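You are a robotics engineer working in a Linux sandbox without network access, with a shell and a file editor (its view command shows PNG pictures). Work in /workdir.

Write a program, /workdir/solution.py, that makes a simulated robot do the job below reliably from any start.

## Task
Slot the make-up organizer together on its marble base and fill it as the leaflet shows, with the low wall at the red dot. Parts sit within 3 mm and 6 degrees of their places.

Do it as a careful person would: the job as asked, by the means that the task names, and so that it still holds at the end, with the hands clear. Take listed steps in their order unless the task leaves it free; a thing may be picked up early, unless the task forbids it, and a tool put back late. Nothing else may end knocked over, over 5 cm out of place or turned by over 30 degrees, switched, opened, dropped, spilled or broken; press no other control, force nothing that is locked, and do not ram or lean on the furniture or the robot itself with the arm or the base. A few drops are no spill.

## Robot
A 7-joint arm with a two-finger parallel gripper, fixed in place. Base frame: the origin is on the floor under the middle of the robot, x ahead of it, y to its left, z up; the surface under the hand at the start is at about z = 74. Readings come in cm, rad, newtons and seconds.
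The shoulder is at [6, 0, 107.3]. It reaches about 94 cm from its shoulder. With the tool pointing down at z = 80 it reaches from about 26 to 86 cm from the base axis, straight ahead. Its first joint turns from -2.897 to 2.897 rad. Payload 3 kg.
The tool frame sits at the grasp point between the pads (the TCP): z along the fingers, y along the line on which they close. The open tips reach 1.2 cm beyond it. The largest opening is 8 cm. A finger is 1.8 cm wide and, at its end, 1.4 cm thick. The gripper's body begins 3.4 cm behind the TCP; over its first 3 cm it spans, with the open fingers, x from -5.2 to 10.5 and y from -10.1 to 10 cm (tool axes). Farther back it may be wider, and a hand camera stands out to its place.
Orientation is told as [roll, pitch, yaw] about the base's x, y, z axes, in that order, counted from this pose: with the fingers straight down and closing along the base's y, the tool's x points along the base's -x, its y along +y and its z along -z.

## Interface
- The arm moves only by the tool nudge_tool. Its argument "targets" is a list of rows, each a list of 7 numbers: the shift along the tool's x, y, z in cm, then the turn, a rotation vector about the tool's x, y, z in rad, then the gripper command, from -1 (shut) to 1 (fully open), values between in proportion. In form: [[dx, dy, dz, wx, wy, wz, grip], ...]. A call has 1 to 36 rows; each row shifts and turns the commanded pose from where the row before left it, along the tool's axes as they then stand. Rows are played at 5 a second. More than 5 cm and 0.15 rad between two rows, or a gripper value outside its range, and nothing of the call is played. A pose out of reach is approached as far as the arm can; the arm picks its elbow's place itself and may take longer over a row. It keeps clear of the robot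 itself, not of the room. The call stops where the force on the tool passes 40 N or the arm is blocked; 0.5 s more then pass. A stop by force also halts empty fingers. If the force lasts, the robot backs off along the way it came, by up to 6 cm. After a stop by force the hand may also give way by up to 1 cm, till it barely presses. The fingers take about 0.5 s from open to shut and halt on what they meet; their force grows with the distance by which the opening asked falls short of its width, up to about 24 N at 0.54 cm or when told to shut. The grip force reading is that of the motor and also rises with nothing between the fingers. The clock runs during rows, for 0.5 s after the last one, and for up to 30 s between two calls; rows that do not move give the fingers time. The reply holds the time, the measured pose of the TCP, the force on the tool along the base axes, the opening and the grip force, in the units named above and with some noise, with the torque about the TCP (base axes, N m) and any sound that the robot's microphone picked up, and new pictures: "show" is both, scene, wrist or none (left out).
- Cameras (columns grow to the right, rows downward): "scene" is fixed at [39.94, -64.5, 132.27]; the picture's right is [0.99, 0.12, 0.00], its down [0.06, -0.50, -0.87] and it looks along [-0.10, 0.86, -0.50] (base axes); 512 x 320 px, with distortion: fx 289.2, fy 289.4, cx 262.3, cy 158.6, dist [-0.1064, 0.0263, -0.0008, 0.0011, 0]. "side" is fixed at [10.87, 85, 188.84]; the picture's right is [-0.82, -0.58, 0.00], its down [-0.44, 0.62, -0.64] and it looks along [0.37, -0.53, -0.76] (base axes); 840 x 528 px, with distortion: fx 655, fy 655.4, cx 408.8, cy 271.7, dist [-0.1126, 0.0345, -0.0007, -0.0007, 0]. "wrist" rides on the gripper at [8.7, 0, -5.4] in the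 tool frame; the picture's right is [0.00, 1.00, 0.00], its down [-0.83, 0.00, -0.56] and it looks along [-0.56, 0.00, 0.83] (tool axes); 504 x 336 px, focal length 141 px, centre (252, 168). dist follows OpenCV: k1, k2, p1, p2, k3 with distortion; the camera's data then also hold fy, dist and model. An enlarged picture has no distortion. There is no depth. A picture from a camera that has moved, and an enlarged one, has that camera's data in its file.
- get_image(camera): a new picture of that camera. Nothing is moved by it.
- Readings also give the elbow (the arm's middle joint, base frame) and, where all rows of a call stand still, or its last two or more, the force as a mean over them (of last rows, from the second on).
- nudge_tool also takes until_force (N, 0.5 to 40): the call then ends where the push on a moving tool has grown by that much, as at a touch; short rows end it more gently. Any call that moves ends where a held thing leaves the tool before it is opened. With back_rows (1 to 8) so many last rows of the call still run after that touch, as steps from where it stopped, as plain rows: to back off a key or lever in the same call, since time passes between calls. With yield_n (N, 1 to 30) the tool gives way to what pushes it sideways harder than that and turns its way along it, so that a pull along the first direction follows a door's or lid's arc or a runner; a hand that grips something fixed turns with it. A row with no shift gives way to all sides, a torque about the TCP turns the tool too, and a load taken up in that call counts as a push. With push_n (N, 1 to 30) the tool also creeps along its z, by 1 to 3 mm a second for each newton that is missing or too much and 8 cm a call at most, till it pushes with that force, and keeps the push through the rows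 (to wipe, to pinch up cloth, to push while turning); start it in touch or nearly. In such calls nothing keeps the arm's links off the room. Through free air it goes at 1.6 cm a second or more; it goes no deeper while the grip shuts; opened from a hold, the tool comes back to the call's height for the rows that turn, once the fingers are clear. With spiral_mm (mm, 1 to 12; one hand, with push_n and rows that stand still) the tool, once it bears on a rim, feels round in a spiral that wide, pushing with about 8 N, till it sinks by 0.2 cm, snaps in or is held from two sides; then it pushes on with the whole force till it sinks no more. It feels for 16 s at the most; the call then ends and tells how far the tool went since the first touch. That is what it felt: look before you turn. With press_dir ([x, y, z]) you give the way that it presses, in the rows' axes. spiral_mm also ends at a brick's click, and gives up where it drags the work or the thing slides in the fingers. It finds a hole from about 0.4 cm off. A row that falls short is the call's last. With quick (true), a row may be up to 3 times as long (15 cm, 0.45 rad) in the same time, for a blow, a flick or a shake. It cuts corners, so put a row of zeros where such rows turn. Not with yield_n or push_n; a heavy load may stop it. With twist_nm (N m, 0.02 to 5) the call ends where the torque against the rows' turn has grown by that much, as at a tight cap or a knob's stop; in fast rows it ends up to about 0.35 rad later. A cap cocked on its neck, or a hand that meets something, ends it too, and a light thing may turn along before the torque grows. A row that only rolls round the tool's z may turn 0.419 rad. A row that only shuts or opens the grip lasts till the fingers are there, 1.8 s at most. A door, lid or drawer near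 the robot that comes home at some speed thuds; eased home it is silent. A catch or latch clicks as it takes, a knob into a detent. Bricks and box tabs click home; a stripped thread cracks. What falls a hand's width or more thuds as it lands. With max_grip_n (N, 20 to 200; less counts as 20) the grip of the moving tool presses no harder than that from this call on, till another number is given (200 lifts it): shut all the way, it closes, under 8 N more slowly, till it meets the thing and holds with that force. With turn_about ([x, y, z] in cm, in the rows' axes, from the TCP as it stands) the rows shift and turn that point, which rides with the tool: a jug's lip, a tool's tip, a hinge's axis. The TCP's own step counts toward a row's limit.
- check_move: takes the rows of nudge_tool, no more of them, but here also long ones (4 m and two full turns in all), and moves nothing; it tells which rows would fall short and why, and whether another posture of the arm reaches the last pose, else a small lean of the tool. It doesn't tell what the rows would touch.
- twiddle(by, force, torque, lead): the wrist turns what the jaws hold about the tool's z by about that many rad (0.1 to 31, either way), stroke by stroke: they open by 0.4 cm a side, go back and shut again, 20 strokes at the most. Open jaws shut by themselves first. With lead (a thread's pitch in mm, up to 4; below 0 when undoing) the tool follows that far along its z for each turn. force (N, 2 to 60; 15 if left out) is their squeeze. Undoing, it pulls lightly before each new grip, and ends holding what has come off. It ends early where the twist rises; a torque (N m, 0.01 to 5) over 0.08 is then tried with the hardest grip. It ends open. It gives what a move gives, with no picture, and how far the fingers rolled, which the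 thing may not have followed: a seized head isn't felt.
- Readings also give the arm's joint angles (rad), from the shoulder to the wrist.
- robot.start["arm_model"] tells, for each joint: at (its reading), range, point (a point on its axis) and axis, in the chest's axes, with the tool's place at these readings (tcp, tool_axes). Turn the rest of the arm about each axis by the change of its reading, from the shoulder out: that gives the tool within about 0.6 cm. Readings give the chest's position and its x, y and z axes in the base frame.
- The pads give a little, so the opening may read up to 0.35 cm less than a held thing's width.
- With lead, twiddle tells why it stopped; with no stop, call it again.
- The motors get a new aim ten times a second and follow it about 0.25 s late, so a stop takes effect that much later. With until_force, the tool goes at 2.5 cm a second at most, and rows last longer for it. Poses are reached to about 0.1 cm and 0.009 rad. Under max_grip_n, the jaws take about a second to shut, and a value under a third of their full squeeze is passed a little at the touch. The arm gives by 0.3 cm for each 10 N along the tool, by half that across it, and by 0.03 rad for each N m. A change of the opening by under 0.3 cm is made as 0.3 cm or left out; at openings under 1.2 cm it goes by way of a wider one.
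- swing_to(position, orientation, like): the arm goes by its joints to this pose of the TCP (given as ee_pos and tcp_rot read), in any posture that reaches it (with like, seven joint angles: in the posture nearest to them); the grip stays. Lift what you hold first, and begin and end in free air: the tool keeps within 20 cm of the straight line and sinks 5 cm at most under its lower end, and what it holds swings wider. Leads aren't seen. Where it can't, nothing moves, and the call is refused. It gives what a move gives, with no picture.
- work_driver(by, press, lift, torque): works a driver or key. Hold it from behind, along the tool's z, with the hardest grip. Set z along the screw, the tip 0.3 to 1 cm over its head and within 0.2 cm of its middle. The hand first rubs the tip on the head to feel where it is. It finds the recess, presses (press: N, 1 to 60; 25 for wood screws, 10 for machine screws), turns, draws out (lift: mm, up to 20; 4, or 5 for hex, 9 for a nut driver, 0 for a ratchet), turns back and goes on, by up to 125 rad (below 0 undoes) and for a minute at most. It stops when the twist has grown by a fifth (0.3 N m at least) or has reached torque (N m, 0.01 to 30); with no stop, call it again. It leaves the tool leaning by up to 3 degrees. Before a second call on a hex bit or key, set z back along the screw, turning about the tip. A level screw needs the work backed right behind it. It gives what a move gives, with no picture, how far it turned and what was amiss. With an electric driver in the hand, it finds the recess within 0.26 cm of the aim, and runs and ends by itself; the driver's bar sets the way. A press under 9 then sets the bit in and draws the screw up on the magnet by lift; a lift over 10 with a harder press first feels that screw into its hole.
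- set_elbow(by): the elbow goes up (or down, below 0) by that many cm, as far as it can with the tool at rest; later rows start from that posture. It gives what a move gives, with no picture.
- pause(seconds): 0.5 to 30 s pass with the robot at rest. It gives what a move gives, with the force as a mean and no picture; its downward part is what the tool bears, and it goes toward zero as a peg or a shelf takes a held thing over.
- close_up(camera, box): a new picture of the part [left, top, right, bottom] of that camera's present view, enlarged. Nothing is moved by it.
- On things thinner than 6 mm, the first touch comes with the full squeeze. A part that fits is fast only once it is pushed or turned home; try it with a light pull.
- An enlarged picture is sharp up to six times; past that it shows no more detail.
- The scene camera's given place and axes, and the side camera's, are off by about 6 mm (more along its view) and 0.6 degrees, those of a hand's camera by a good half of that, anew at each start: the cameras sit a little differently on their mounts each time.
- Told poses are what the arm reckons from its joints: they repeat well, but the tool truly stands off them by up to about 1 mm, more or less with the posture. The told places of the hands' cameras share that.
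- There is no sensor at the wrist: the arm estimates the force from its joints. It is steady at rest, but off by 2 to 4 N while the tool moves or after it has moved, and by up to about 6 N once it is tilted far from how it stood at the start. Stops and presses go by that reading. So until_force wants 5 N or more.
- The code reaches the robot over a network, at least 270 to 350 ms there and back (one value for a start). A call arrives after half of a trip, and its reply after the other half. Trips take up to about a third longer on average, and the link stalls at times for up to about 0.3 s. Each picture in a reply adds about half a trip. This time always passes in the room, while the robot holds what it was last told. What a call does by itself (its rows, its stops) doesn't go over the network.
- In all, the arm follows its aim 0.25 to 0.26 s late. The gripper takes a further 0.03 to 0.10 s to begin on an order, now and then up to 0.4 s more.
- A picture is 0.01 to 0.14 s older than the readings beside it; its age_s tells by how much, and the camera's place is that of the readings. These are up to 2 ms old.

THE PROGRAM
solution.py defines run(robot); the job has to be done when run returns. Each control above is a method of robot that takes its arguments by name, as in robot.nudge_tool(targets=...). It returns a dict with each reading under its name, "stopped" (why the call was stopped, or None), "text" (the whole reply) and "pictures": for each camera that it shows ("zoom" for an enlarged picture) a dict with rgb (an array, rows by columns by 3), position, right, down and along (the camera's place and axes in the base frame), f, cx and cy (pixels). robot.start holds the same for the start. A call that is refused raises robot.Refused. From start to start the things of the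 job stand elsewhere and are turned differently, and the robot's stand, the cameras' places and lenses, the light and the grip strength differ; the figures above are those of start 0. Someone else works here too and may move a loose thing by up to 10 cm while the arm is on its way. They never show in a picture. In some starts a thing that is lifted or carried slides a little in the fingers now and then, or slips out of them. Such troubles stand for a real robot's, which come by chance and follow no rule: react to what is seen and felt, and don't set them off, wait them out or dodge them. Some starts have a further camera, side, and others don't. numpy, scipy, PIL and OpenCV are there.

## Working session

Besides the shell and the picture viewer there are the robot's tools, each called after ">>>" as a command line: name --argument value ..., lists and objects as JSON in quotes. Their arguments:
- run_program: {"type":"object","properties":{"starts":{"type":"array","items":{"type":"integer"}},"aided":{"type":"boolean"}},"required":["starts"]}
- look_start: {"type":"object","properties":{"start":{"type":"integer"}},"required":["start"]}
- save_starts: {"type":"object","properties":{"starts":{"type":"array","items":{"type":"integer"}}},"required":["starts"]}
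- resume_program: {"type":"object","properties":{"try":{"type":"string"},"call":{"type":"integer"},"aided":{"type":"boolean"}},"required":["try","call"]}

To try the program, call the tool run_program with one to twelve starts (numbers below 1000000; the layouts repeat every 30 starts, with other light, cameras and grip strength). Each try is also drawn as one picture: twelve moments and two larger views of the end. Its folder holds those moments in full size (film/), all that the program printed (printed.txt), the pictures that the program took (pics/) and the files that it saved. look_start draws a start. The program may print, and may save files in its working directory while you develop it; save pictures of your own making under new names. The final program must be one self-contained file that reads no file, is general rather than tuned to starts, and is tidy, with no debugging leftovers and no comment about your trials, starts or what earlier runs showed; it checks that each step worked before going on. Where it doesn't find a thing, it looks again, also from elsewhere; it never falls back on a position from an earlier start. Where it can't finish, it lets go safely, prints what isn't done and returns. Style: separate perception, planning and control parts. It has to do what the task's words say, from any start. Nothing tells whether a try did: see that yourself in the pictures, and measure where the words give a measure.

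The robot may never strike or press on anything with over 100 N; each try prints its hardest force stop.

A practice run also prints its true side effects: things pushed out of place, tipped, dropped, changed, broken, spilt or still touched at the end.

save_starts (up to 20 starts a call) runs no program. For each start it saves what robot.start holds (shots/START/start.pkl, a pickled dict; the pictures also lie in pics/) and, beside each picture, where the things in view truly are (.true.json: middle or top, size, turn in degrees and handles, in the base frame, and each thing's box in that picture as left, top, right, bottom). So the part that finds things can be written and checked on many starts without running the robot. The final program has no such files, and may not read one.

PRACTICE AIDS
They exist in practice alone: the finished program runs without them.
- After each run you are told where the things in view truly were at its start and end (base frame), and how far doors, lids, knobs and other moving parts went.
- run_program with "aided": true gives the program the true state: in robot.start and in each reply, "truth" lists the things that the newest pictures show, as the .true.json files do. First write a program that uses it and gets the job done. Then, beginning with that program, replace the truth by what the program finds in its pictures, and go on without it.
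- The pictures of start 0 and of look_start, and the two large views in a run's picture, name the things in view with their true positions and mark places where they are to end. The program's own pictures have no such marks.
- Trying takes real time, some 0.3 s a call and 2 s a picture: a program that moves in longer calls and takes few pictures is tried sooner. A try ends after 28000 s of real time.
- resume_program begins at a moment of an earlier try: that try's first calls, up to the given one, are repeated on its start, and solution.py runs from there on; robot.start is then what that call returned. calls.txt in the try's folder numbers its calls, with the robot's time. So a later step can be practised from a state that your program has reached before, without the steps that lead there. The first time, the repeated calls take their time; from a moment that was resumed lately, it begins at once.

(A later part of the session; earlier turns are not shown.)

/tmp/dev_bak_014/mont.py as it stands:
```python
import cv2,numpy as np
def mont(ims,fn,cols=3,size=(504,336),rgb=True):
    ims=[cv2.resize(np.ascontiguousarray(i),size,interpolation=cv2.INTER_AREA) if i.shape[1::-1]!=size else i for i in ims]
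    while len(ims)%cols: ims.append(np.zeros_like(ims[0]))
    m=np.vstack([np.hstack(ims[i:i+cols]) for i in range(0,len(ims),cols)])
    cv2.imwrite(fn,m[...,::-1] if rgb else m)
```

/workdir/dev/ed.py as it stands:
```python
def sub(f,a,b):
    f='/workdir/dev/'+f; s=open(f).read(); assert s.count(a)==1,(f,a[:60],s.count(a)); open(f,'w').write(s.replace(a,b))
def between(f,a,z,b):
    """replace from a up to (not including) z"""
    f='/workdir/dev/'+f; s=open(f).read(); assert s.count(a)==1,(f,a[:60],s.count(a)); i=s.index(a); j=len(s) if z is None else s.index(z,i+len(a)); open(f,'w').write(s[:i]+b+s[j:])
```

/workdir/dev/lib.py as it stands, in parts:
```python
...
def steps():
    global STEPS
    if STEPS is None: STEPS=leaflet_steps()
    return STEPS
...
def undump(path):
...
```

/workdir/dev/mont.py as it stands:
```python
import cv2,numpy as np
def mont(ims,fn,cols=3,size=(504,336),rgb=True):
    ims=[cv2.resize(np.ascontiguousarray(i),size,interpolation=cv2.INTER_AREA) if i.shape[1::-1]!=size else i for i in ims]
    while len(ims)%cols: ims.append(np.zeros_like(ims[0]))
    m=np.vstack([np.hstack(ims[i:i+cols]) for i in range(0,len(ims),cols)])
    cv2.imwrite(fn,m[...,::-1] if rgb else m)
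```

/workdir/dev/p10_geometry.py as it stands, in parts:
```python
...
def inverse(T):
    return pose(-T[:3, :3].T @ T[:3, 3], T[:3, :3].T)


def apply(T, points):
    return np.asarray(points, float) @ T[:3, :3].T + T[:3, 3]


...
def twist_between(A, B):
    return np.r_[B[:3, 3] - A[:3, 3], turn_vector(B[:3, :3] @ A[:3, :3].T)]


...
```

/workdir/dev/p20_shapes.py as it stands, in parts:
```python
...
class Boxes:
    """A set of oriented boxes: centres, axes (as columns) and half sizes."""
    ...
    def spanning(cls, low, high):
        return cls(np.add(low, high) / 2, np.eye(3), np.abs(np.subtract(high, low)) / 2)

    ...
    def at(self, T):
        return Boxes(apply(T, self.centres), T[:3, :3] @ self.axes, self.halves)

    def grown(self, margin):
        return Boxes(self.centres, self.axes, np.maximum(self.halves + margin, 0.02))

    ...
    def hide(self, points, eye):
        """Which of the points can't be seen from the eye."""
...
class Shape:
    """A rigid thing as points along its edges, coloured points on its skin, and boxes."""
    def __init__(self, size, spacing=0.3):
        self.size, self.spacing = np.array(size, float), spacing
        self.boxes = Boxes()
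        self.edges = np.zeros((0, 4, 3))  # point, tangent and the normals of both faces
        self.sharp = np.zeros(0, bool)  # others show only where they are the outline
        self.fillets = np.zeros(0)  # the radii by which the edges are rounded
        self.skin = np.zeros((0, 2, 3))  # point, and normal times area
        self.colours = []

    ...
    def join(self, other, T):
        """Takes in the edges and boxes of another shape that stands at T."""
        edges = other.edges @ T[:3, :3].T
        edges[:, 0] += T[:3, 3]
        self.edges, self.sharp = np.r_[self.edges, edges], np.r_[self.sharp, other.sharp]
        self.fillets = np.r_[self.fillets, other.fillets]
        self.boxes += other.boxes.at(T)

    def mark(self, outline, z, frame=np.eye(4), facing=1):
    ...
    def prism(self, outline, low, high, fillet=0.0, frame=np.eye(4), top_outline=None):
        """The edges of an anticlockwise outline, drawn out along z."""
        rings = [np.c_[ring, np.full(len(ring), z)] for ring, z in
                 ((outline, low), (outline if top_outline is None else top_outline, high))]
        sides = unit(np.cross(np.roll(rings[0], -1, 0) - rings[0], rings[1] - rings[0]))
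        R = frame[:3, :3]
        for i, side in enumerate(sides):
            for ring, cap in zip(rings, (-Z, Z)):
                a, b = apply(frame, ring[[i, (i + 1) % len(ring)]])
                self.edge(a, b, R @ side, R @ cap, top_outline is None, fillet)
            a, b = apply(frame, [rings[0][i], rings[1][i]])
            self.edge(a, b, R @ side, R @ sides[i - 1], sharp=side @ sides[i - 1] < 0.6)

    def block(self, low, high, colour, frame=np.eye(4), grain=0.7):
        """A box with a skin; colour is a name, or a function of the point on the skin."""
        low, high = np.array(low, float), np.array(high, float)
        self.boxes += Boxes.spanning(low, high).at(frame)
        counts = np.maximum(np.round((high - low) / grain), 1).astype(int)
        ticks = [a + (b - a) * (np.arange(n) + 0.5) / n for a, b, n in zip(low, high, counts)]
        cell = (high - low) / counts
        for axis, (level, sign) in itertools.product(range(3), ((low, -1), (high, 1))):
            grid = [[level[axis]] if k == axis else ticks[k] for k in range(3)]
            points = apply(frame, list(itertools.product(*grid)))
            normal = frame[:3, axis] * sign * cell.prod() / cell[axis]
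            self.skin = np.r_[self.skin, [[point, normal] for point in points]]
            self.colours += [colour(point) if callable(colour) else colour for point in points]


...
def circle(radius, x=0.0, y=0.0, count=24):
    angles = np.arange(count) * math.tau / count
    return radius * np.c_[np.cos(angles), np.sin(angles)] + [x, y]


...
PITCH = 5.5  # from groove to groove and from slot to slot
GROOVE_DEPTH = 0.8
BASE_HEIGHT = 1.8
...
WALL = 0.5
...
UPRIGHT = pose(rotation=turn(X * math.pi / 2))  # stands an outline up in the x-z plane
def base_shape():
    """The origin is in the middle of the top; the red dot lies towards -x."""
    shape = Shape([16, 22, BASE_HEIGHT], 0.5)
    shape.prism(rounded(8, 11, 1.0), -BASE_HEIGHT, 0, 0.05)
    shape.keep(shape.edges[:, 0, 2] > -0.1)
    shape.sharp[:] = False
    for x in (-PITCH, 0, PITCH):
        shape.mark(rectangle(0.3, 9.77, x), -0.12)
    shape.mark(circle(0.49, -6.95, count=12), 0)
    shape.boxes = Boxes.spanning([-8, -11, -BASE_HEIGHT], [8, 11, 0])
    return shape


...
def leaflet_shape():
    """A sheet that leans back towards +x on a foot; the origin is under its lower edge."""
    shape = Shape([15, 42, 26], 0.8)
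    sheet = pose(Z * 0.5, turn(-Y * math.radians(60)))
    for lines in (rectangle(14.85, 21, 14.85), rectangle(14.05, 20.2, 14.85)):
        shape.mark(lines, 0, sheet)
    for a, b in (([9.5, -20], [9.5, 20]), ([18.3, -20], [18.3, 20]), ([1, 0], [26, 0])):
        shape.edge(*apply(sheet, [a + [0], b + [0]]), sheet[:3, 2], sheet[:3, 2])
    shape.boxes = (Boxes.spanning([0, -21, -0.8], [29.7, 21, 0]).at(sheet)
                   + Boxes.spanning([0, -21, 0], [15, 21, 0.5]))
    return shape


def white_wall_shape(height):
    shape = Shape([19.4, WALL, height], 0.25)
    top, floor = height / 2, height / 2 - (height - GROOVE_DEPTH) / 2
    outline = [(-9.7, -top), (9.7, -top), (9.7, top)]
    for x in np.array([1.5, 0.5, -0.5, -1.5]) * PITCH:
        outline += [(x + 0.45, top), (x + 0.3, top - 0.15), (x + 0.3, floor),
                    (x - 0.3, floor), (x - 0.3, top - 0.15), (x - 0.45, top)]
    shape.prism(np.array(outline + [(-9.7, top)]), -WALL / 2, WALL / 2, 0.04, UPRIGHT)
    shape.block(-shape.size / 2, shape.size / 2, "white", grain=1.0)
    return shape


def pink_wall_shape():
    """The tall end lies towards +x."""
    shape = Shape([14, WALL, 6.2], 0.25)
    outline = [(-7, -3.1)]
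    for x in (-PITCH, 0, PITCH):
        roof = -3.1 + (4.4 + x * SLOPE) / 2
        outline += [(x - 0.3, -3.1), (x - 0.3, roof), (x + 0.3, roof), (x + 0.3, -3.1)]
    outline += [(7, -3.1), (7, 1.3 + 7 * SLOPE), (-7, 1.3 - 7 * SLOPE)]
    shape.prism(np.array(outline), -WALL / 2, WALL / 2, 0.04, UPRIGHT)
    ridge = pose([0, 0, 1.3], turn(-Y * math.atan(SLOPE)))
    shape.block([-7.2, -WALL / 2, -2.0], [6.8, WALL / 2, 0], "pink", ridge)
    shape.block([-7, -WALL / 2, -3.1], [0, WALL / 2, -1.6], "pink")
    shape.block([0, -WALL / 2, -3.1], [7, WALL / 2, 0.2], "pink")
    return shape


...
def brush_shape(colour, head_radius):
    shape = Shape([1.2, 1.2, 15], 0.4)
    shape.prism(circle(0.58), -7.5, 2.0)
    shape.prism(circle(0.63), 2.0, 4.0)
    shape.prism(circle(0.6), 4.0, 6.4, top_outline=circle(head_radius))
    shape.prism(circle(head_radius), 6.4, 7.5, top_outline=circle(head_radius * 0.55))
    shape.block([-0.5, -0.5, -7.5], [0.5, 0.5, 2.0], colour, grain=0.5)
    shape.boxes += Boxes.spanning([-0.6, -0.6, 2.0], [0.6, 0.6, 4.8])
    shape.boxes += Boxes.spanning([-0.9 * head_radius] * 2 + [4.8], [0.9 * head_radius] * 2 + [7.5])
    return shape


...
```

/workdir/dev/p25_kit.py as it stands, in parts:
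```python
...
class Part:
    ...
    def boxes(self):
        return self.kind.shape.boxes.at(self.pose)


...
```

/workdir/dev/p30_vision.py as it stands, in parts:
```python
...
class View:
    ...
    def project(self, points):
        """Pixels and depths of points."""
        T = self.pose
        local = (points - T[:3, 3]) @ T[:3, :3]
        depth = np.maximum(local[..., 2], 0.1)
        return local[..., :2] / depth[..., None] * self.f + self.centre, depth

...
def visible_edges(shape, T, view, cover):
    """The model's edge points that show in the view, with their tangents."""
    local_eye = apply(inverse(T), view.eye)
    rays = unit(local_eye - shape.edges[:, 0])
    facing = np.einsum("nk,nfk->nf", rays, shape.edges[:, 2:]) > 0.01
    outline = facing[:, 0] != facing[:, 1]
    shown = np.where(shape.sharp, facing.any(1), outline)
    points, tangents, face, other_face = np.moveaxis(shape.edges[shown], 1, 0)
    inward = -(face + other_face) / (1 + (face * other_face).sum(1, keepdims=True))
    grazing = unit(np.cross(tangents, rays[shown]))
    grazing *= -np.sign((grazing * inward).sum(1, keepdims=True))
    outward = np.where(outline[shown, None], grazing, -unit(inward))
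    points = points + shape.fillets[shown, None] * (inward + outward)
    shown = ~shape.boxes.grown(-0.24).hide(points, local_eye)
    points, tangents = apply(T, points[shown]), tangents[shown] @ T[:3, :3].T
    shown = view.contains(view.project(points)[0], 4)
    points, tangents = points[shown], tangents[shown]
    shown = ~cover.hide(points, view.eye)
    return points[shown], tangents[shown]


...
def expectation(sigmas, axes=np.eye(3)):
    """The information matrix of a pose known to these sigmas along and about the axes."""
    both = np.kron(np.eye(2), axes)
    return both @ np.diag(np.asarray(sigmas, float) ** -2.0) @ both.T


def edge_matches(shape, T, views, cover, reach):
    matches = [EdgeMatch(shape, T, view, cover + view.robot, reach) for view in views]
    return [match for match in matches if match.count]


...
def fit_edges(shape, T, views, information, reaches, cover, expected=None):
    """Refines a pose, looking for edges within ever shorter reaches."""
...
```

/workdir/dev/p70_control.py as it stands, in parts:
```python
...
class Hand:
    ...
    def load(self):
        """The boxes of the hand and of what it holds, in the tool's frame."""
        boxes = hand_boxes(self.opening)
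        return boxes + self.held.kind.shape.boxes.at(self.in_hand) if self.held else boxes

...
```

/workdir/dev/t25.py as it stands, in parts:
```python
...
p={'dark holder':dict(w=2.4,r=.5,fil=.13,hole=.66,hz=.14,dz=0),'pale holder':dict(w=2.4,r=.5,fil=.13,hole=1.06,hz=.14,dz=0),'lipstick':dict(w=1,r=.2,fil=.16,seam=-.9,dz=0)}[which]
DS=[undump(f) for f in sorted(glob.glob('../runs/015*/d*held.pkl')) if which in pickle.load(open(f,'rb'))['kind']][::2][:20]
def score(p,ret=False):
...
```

View /workdir/pics/a.png

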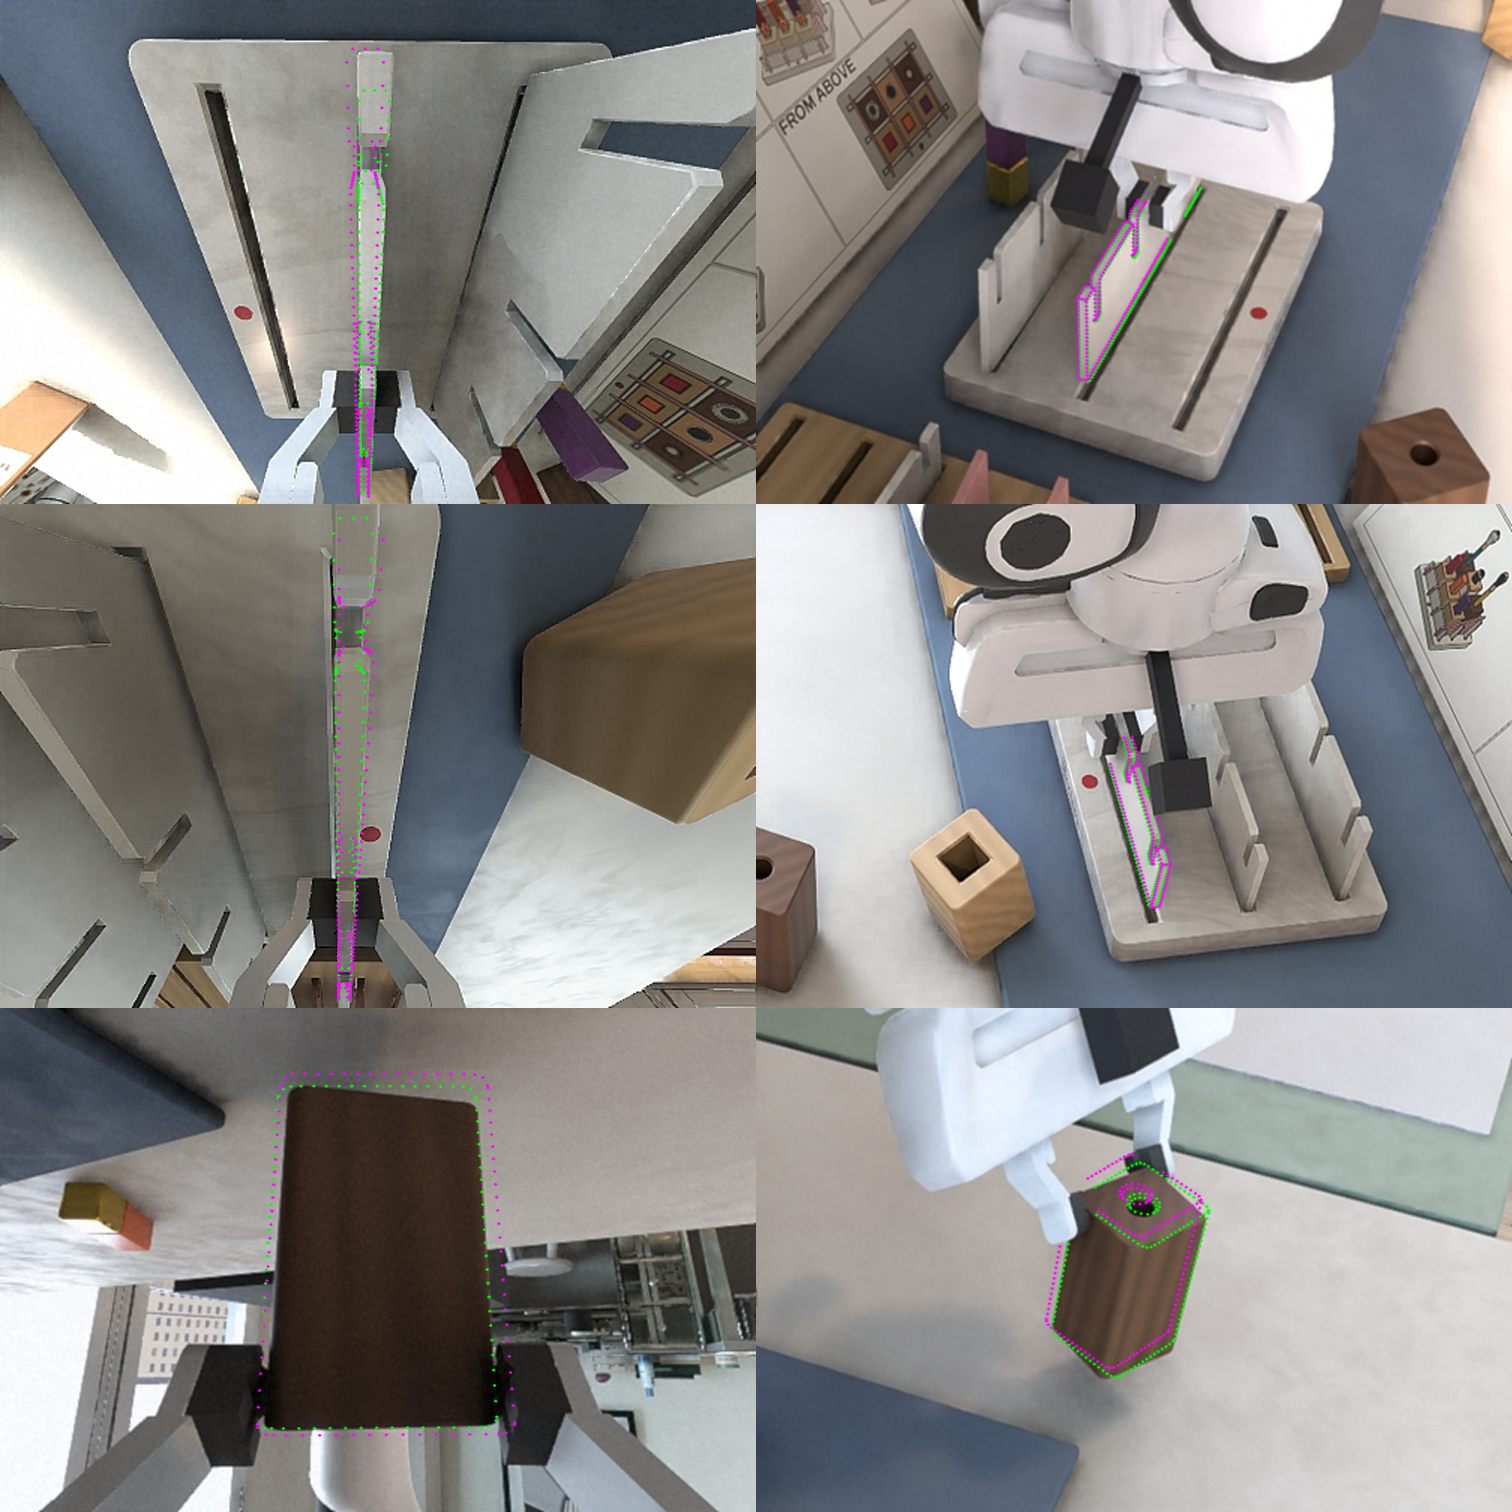

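```bash
cd /workdir/dev; export OMP_NUM_THREADS=1 OPENBLAS_NUM_THREADS=1; cat > t29.py <<'E'
from lib import *
ims=[]
for a in ['61/d011','66/d021','30/d005','45/d005','61/d023','44/d023']:
    s,d=a.split('/'); F=sorted(glob.glob(f'../runs/015_start{s}/d*_held.pkl')); f=[g for g in F if g.split('/')[-1]>=d][0]
    D=undump(f); v=D['views'][0]; print(f,D['kind'],v.f)
    ims.append(cv2.resize(v.rgb[:220,190:320],None,fx=4,fy=4,interpolation=cv2.INTER_CUBIC)[:, 110:410])
mont(ims,'../pics/a.png',cols=6,size=(300,880))
E
python3 t29.py
```

```text
../runs/015_start61/d011_held.pkl medium wall 165.0
../runs/015_start66/d021_held.pkl low wall 165.0
../runs/015_start30/d005_held.pkl tall wall 334.6
../runs/015_start45/d005_held.pkl tall wall 244.9
../runs/015_start61/d023_held.pkl pink wall 177.3
../runs/015_start44/d025_held.pkl pink wall 172.8
```

View /workdir/pics/a.png

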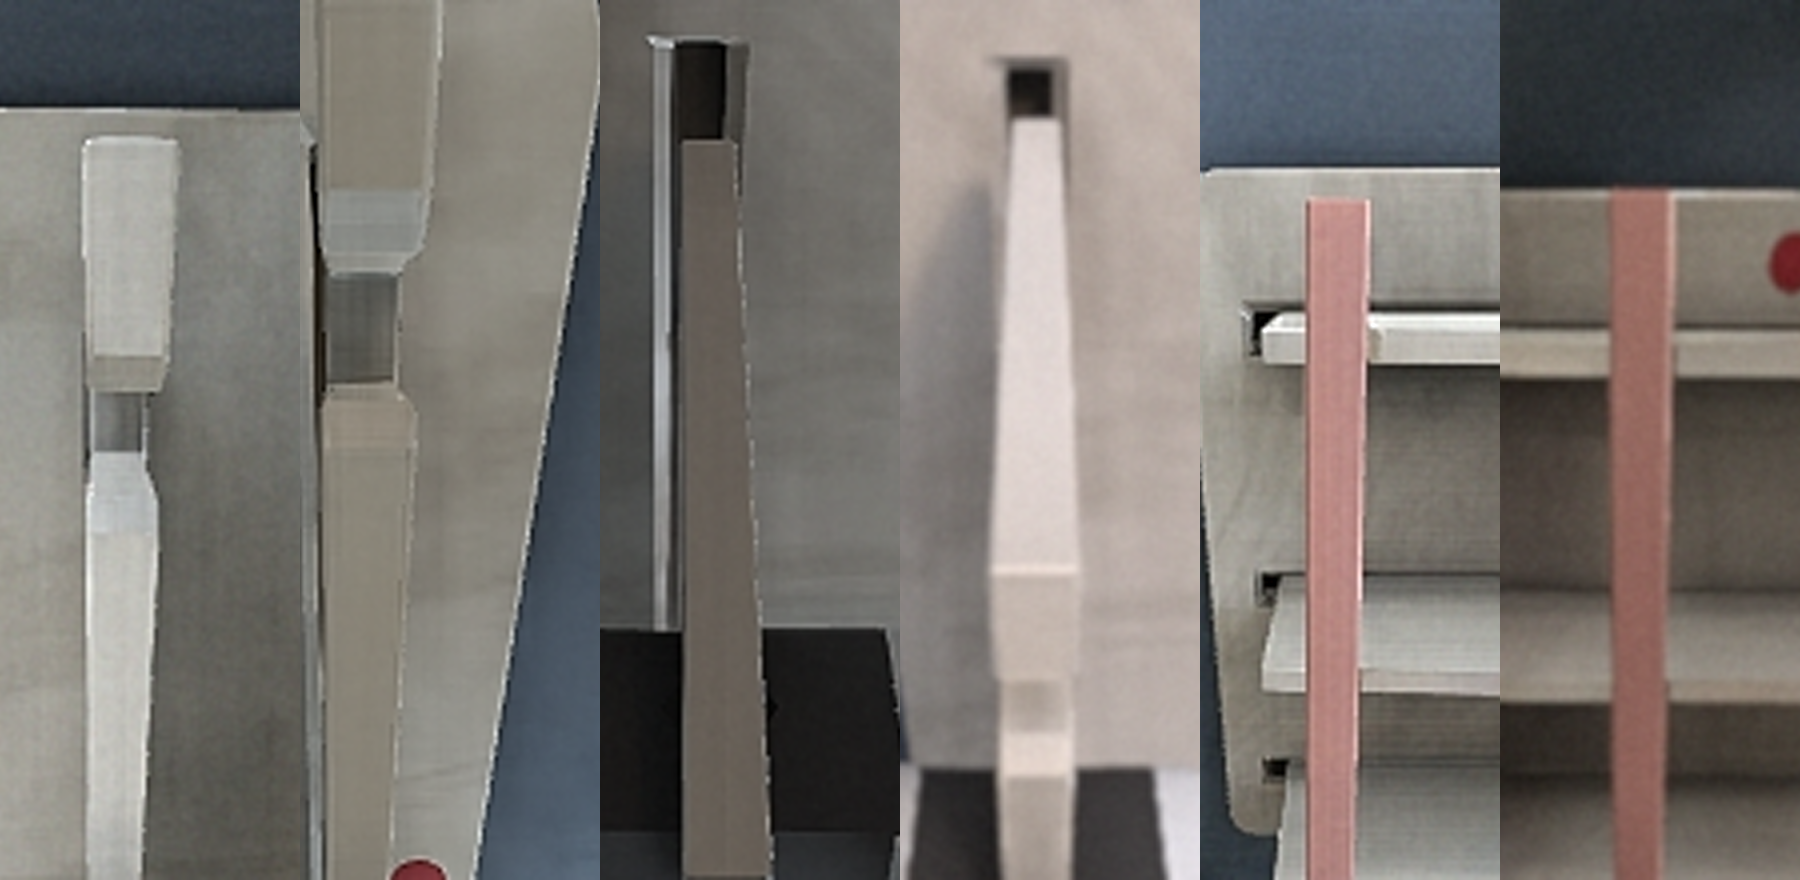

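```bash
cd /workdir/dev; export OMP_NUM_THREADS=1 OPENBLAS_NUM_THREADS=1; cat > t30.py <<'E'
from lib import *
which=sys.argv[1]
def mk(p,name):
    if 'pink' in name:
        shape=pink_wall_shape(); h=6.2
    else:
        height={'ta':6.6,'me':5.2,'lo':3.8}[name[:2]]; h=height
        shape = Shape([19.4, WALL, height], 0.25)
        top, floor = height / 2, height / 2 - (height - GROOVE_DEPTH) / 2+p['fl']
        outline = [(-p['l'], -top), (p['l'], -top), (p['l'], top)]
        for x in np.array([1.5, 0.5, -0.5, -1.5]) * PITCH:
            outline += [(x + p['sw']+p['sc'], top), (x + p['sw'], top - p['sz']), (x + p['sw'], floor), (x - p['sw'], floor), (x - p['sw'], top - p['sz']), (x - p['sw']-p['sc'], top)]
        shape.prism(np.array(outline + [(-p['l'], top)]), -WALL / 2, WALL / 2, 0.04, UPRIGHT)
        shape.boxes=Boxes.spanning(-shape.size / 2, shape.size / 2)
    u=np.clip((h/2-shape.edges[:,0,2])/1.0,0,1)
    shape.edges[:,0,1]*=(p['tt']+(p['tb']-p['tt'])*u)/.25
    return shape
p=dict(tt=.25,tb=.25) if which=='pink' else dict(tt=.21,tb=.25,l=9.7,sw=.3,sc=.15,sz=.15,fl=0)
DS=[]
for f in sorted(glob.glob('../runs/015*/d*held.pkl')):
    D=pickle.load(open(f,'rb'))
    if 'wall' in D['kind'] and ('pink' in D['kind'])==(which=='pink') and D['truth']:
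        tr=[t for t in D['truth'] if np.linalg.norm(np.subtract(t['centre'],D['T'][:3,3]+[0,0,.05]))<.3]
        if tr: DS.append(undump(f))
DS=DS[:24]
def score(p,ret=False):
    tot=[]; out=[]; S={n:mk(p,n) for n in {D['kind'] for D in DS}}
    for D in DS:
        v=D['views'][:1]; s=S[D['kind']]
        T=fit_edges(s,D['T'],v,expectation([.04,.1,.04,.006,.004,.006],D['tool'][:3,:3]),[.15,.1,.05,.05],D['cover'])
        m=edge_matches(s,T,v,D['cover'],.08)[0]
        tot.append((m.weight*np.exp(-.5*(m.offset/(0.5+.015*m.scale))**2)).mean())
        out.append(twist_between(inverse(D['tool'])@D['T'],inverse(D['tool'])@T)[:3])
    return (round(np.mean(tot),3),np.median(out,0),np.std(out,0)) if ret else np.mean(tot)
print(which,len(DS),score(dict(p,tt=.25),1),score(p,1)); best=score(p)
for step in (.04,.02,.01):
  for rep in range(2):
    for k in p:
        for s in (1,-1):
            q=dict(p); q[k]+=s*step
            sc=score(q)
            if sc>best+.0005: best,p=sc,q; break
print({k:round(v,3) for k,v in p.items()},score(p,1))
E
(python3 t30.py pink > o1.txt) & python3 t30.py white; wait; cat o1.txt
```

```text
white 24 (np.float64(0.534), array([ 0.  , -0.01, -0.  ]), array([0.02, 0.06, 0.02])) (np.float64(0.392), array([ 0.  , -0.01, -0.01]), array([0.02, 0.05, 0.02]))
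{'tt': 0.26, 'tb': 0.27, 'l': 9.66, 'sw': 0.34, 'sc': 0.19, 'sz': 0.21, 'fl': 0} (np.float64(0.559), array([-0.  , -0.01, -0.  ]), array([0.02, 0.06, 0.02]))
pink 24 (np.float64(0.615), array([ 0.01, -0.  ,  0.  ]), array([0.01, 0.08, 0.01])) (np.float64(0.615), array([ 0.01, -0.  ,  0.  ]), array([0.01, 0.08, 0.01]))
{'tt': 0.26, 'tb': 0.25} (np.float64(0.617), array([ 0.01, -0.  ,  0.01]), array([0.01, 0.08, 0.01]))
```

```bash
cd /workdir/dev; export OMP_NUM_THREADS=1 OPENBLAS_NUM_THREADS=1; cat > t29.py <<'E'
from lib import *
K={s.kind.name:s.kind for s in steps()}
ims=[]
for a in ['61/d011','66/d021','61/d005','61/d017','66/d005']:
    s,d=a.split('/'); f=f'../runs/015_start{s}/{d}_held.pkl'
    D=undump(f); v=D['views'][0]; k=K[D['kind']]
    T=fit_edges(k.shape,D['T'],[v],expectation([.02,.1,.02,.006,.002,.006],D['tool'][:3,:3]),[.15,.1,.05,.05],D['cover'])
    print(f,D['kind'],v.f,apply(inverse(T),v.eye))
    s=4; im=cv2.resize(v.rgb,None,fx=s,fy=s,interpolation=cv2.INTER_CUBIC)
    P,_=visible_edges(k.shape,T,v,v.robot)
    for u in v.project(P)[0]: cv2.circle(im,tuple(int(round(((c+.5)*s-.5)*16)) for c in u),24,(255,0,255),-1,cv2.LINE_AA,4)
    ims.append(im[:1000,830:1180])
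mont(ims,'../pics/a.png',cols=5,size=(350,1000))
E
python3 t29.py
```

```text
../runs/015_start61/d011_held.pkl medium wall 165.0 [-8.86 -0.15  7.15]
../runs/015_start66/d021_held.pkl low wall 165.0 [-8.26 -0.17  5.82]
../runs/015_start61/d005_held.pkl tall wall 165.0 [-8.88 -0.16  7.83]
../runs/015_start61/d017_held.pkl low wall 165.0 [-8.86 -0.15  6.47]
../runs/015_start66/d005_held.pkl tall wall 144.6 [-9.26 -0.15  4.89]
```

View /workdir/pics/a.png

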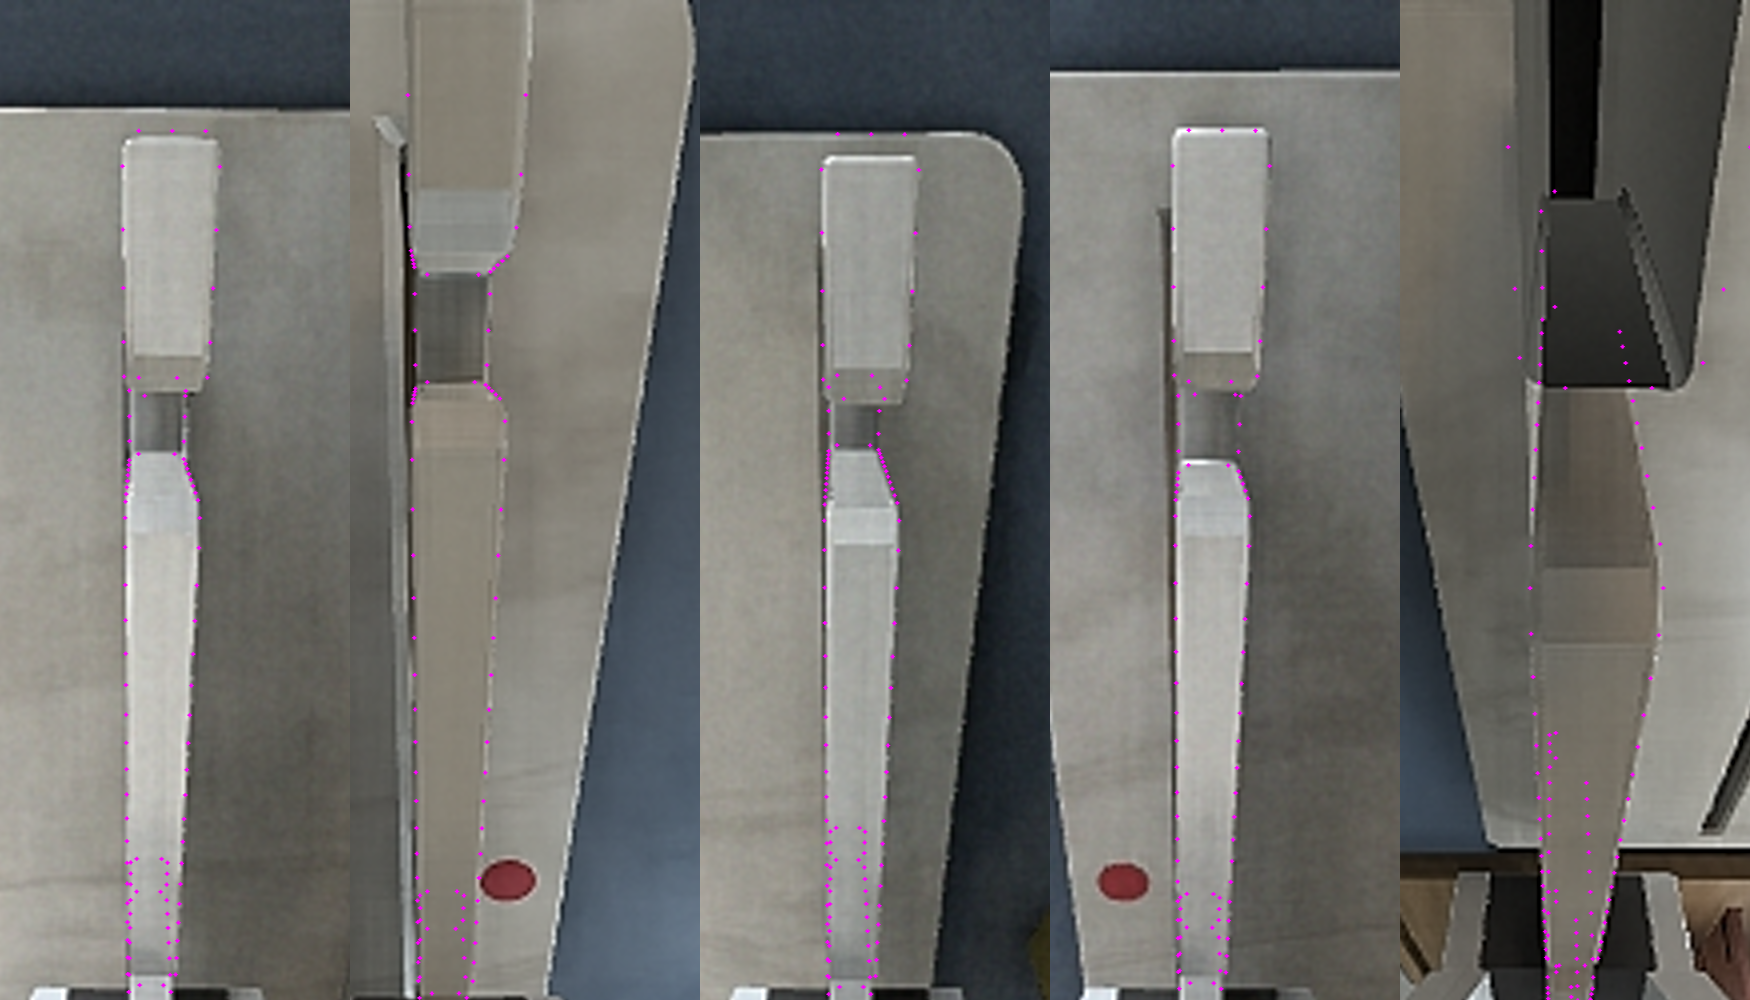

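```bash
cd /workdir/dev; export OMP_NUM_THREADS=1 OPENBLAS_NUM_THREADS=1; python3 - <<'E'
from ed import *
f='p20_shapes.py'
sub(f,'''        self.boxes = Boxes()
        self.edges''','''        self.boxes, self.core = Boxes(), Boxes()  # the core hides the shape's own far edges
        self.edges''')
sub(f,'''        self.boxes += other.boxes.at(T)
''','''        self.boxes, self.core = self.boxes + other.boxes.at(T), self.core + other.core.at(T)

    def fill(self, boxes):
        self.boxes += boxes
        self.core += boxes.grown(-np.minimum(0.24, boxes.halves / 4))
''')
sub(f,"sides[i - 1] < 0.6)","sides[i - 1] < 0.8)")
sub(f,"        self.boxes += Boxes.spanning(low, high).at(frame)\n","        self.fill(Boxes.spanning(low, high).at(frame))\n")
sub(f,"    shape.boxes = Boxes.spanning([-8, -11, -BASE_HEIGHT], [8, 11, 0])\n","    shape.fill(Boxes.spanning([-8, -11, -BASE_HEIGHT], [8, 11, 0]))\n")
sub(f,'''    shape.boxes = (Boxes.spanning([0, -21, -0.8], [29.7, 21, 0]).at(sheet)
                   + Boxes.spanning([0, -21, 0], [15, 21, 0.5]))
''','''    shape.fill(Boxes.spanning([0, -21, -0.8], [29.7, 21, 0]).at(sheet))
    shape.fill(Boxes.spanning([0, -21, 0], [15, 21, 0.5]))
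''')
between(f,"def white_wall_shape","def pink_wall_shape",'''def white_wall_shape(height):
    shape = Shape([19.4, WALL, height], 0.25)
    top, floor = height / 2, height / 2 - (height - GROOVE_DEPTH) / 2
    slots = np.array([1.5, 0.5, -0.5, -1.5]) * PITCH
    outline = [(-9.7, -top), (9.7, -top), (9.7, top)]
    for x in slots:
        outline += [(x + 0.55, top), (x + 0.3, top - 0.25), (x + 0.3, floor),
                    (x - 0.3, floor), (x - 0.3, top - 0.25), (x - 0.55, top)]
    shape.prism(np.array(outline + [(-9.7, top)]), -WALL / 2, WALL / 2, 0.04, UPRIGHT)
    shape.block(-shape.size / 2, shape.size / 2, "white", grain=1.0)
    shape.core = Boxes.spanning([-9.6, -0.2, 0.1 - top], [9.6, 0.2, floor - 0.1])
    for left, right in zip(np.r_[slots, -10], np.r_[10, slots]):
        shape.core += Boxes.spanning([left + 0.4, -0.2, floor - 0.1], [right - 0.4, 0.2, top - 0.2])
    return shape


''')
sub(f,'''    shape.boxes += Boxes.spanning([-0.6, -0.6, 2.0], [0.6, 0.6, 4.8])
    shape.boxes += Boxes.spanning([-0.9 * head_radius] * 2 + [4.8], [0.9 * head_radius] * 2 + [7.5])
''','''    shape.fill(Boxes.spanning([-0.6, -0.6, 2.0], [0.6, 0.6, 4.8]))
    head = np.array([0.9 * head_radius] * 2)
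    shape.fill(Boxes.spanning([*-head, 4.8], [*head, 7.5]))
''')
sub('p30_vision.py',"shown = ~shape.boxes.grown(-0.24).hide(points, local_eye)","shown = ~shape.core.hide(points, local_eye)")
s=open('t30.py').read()
s=s.replace("shape.boxes=Boxes.spanning(-shape.size / 2, shape.size / 2)","shape.core=white_wall_shape(height).core").replace("dict(tt=.21,tb=.25,l=9.7,sw=.3,sc=.15,sz=.15,fl=0)","dict(tt=.25,tb=.25,l=9.7,sw=.3,sc=.25,sz=.25,fl=0)").replace("expectation([.04,.1,.04,.006,.004,.006]","expectation([.1,.1,.04,.006,.004,.006]")
open('t30.py','w').write(s)
E
cat ed.py; grep -n "def pink_wall_shape" p20_shapes.py; python3 t30.py white
```

```text
def sub(f,a,b):
    f='/workdir/dev/'+f; s=open(f).read(); assert s.count(a)==1,(f,a[:60],s.count(a)); open(f,'w').write(s.replace(a,b))
def between(f,a,z,b):
    """replace from a up to (not including) z"""
    f='/workdir/dev/'+f; s=open(f).read(); assert s.count(a)==1,(f,a[:60],s.count(a)); i=s.index(a); j=len(s) if z is None else s.index(z,i+len(a)); open(f,'w').write(s[:i]+b+s[j:])
263:def pink_wall_shape():
white 24 (np.float64(0.629), array([ 0.01, -0.01, -0.  ]), array([0.06, 0.06, 0.02])) (np.float64(0.629), array([ 0.01, -0.01, -0.  ]), array([0.06, 0.06, 0.02]))
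{'tt': 0.26, 'tb': 0.25, 'l': 9.7, 'sw': 0.3, 'sc': 0.21, 'sz': 0.29, 'fl': 0.04} (np.float64(0.673), array([ 0.01, -0.01,  0.  ]), array([0.06, 0.06, 0.02]))
```

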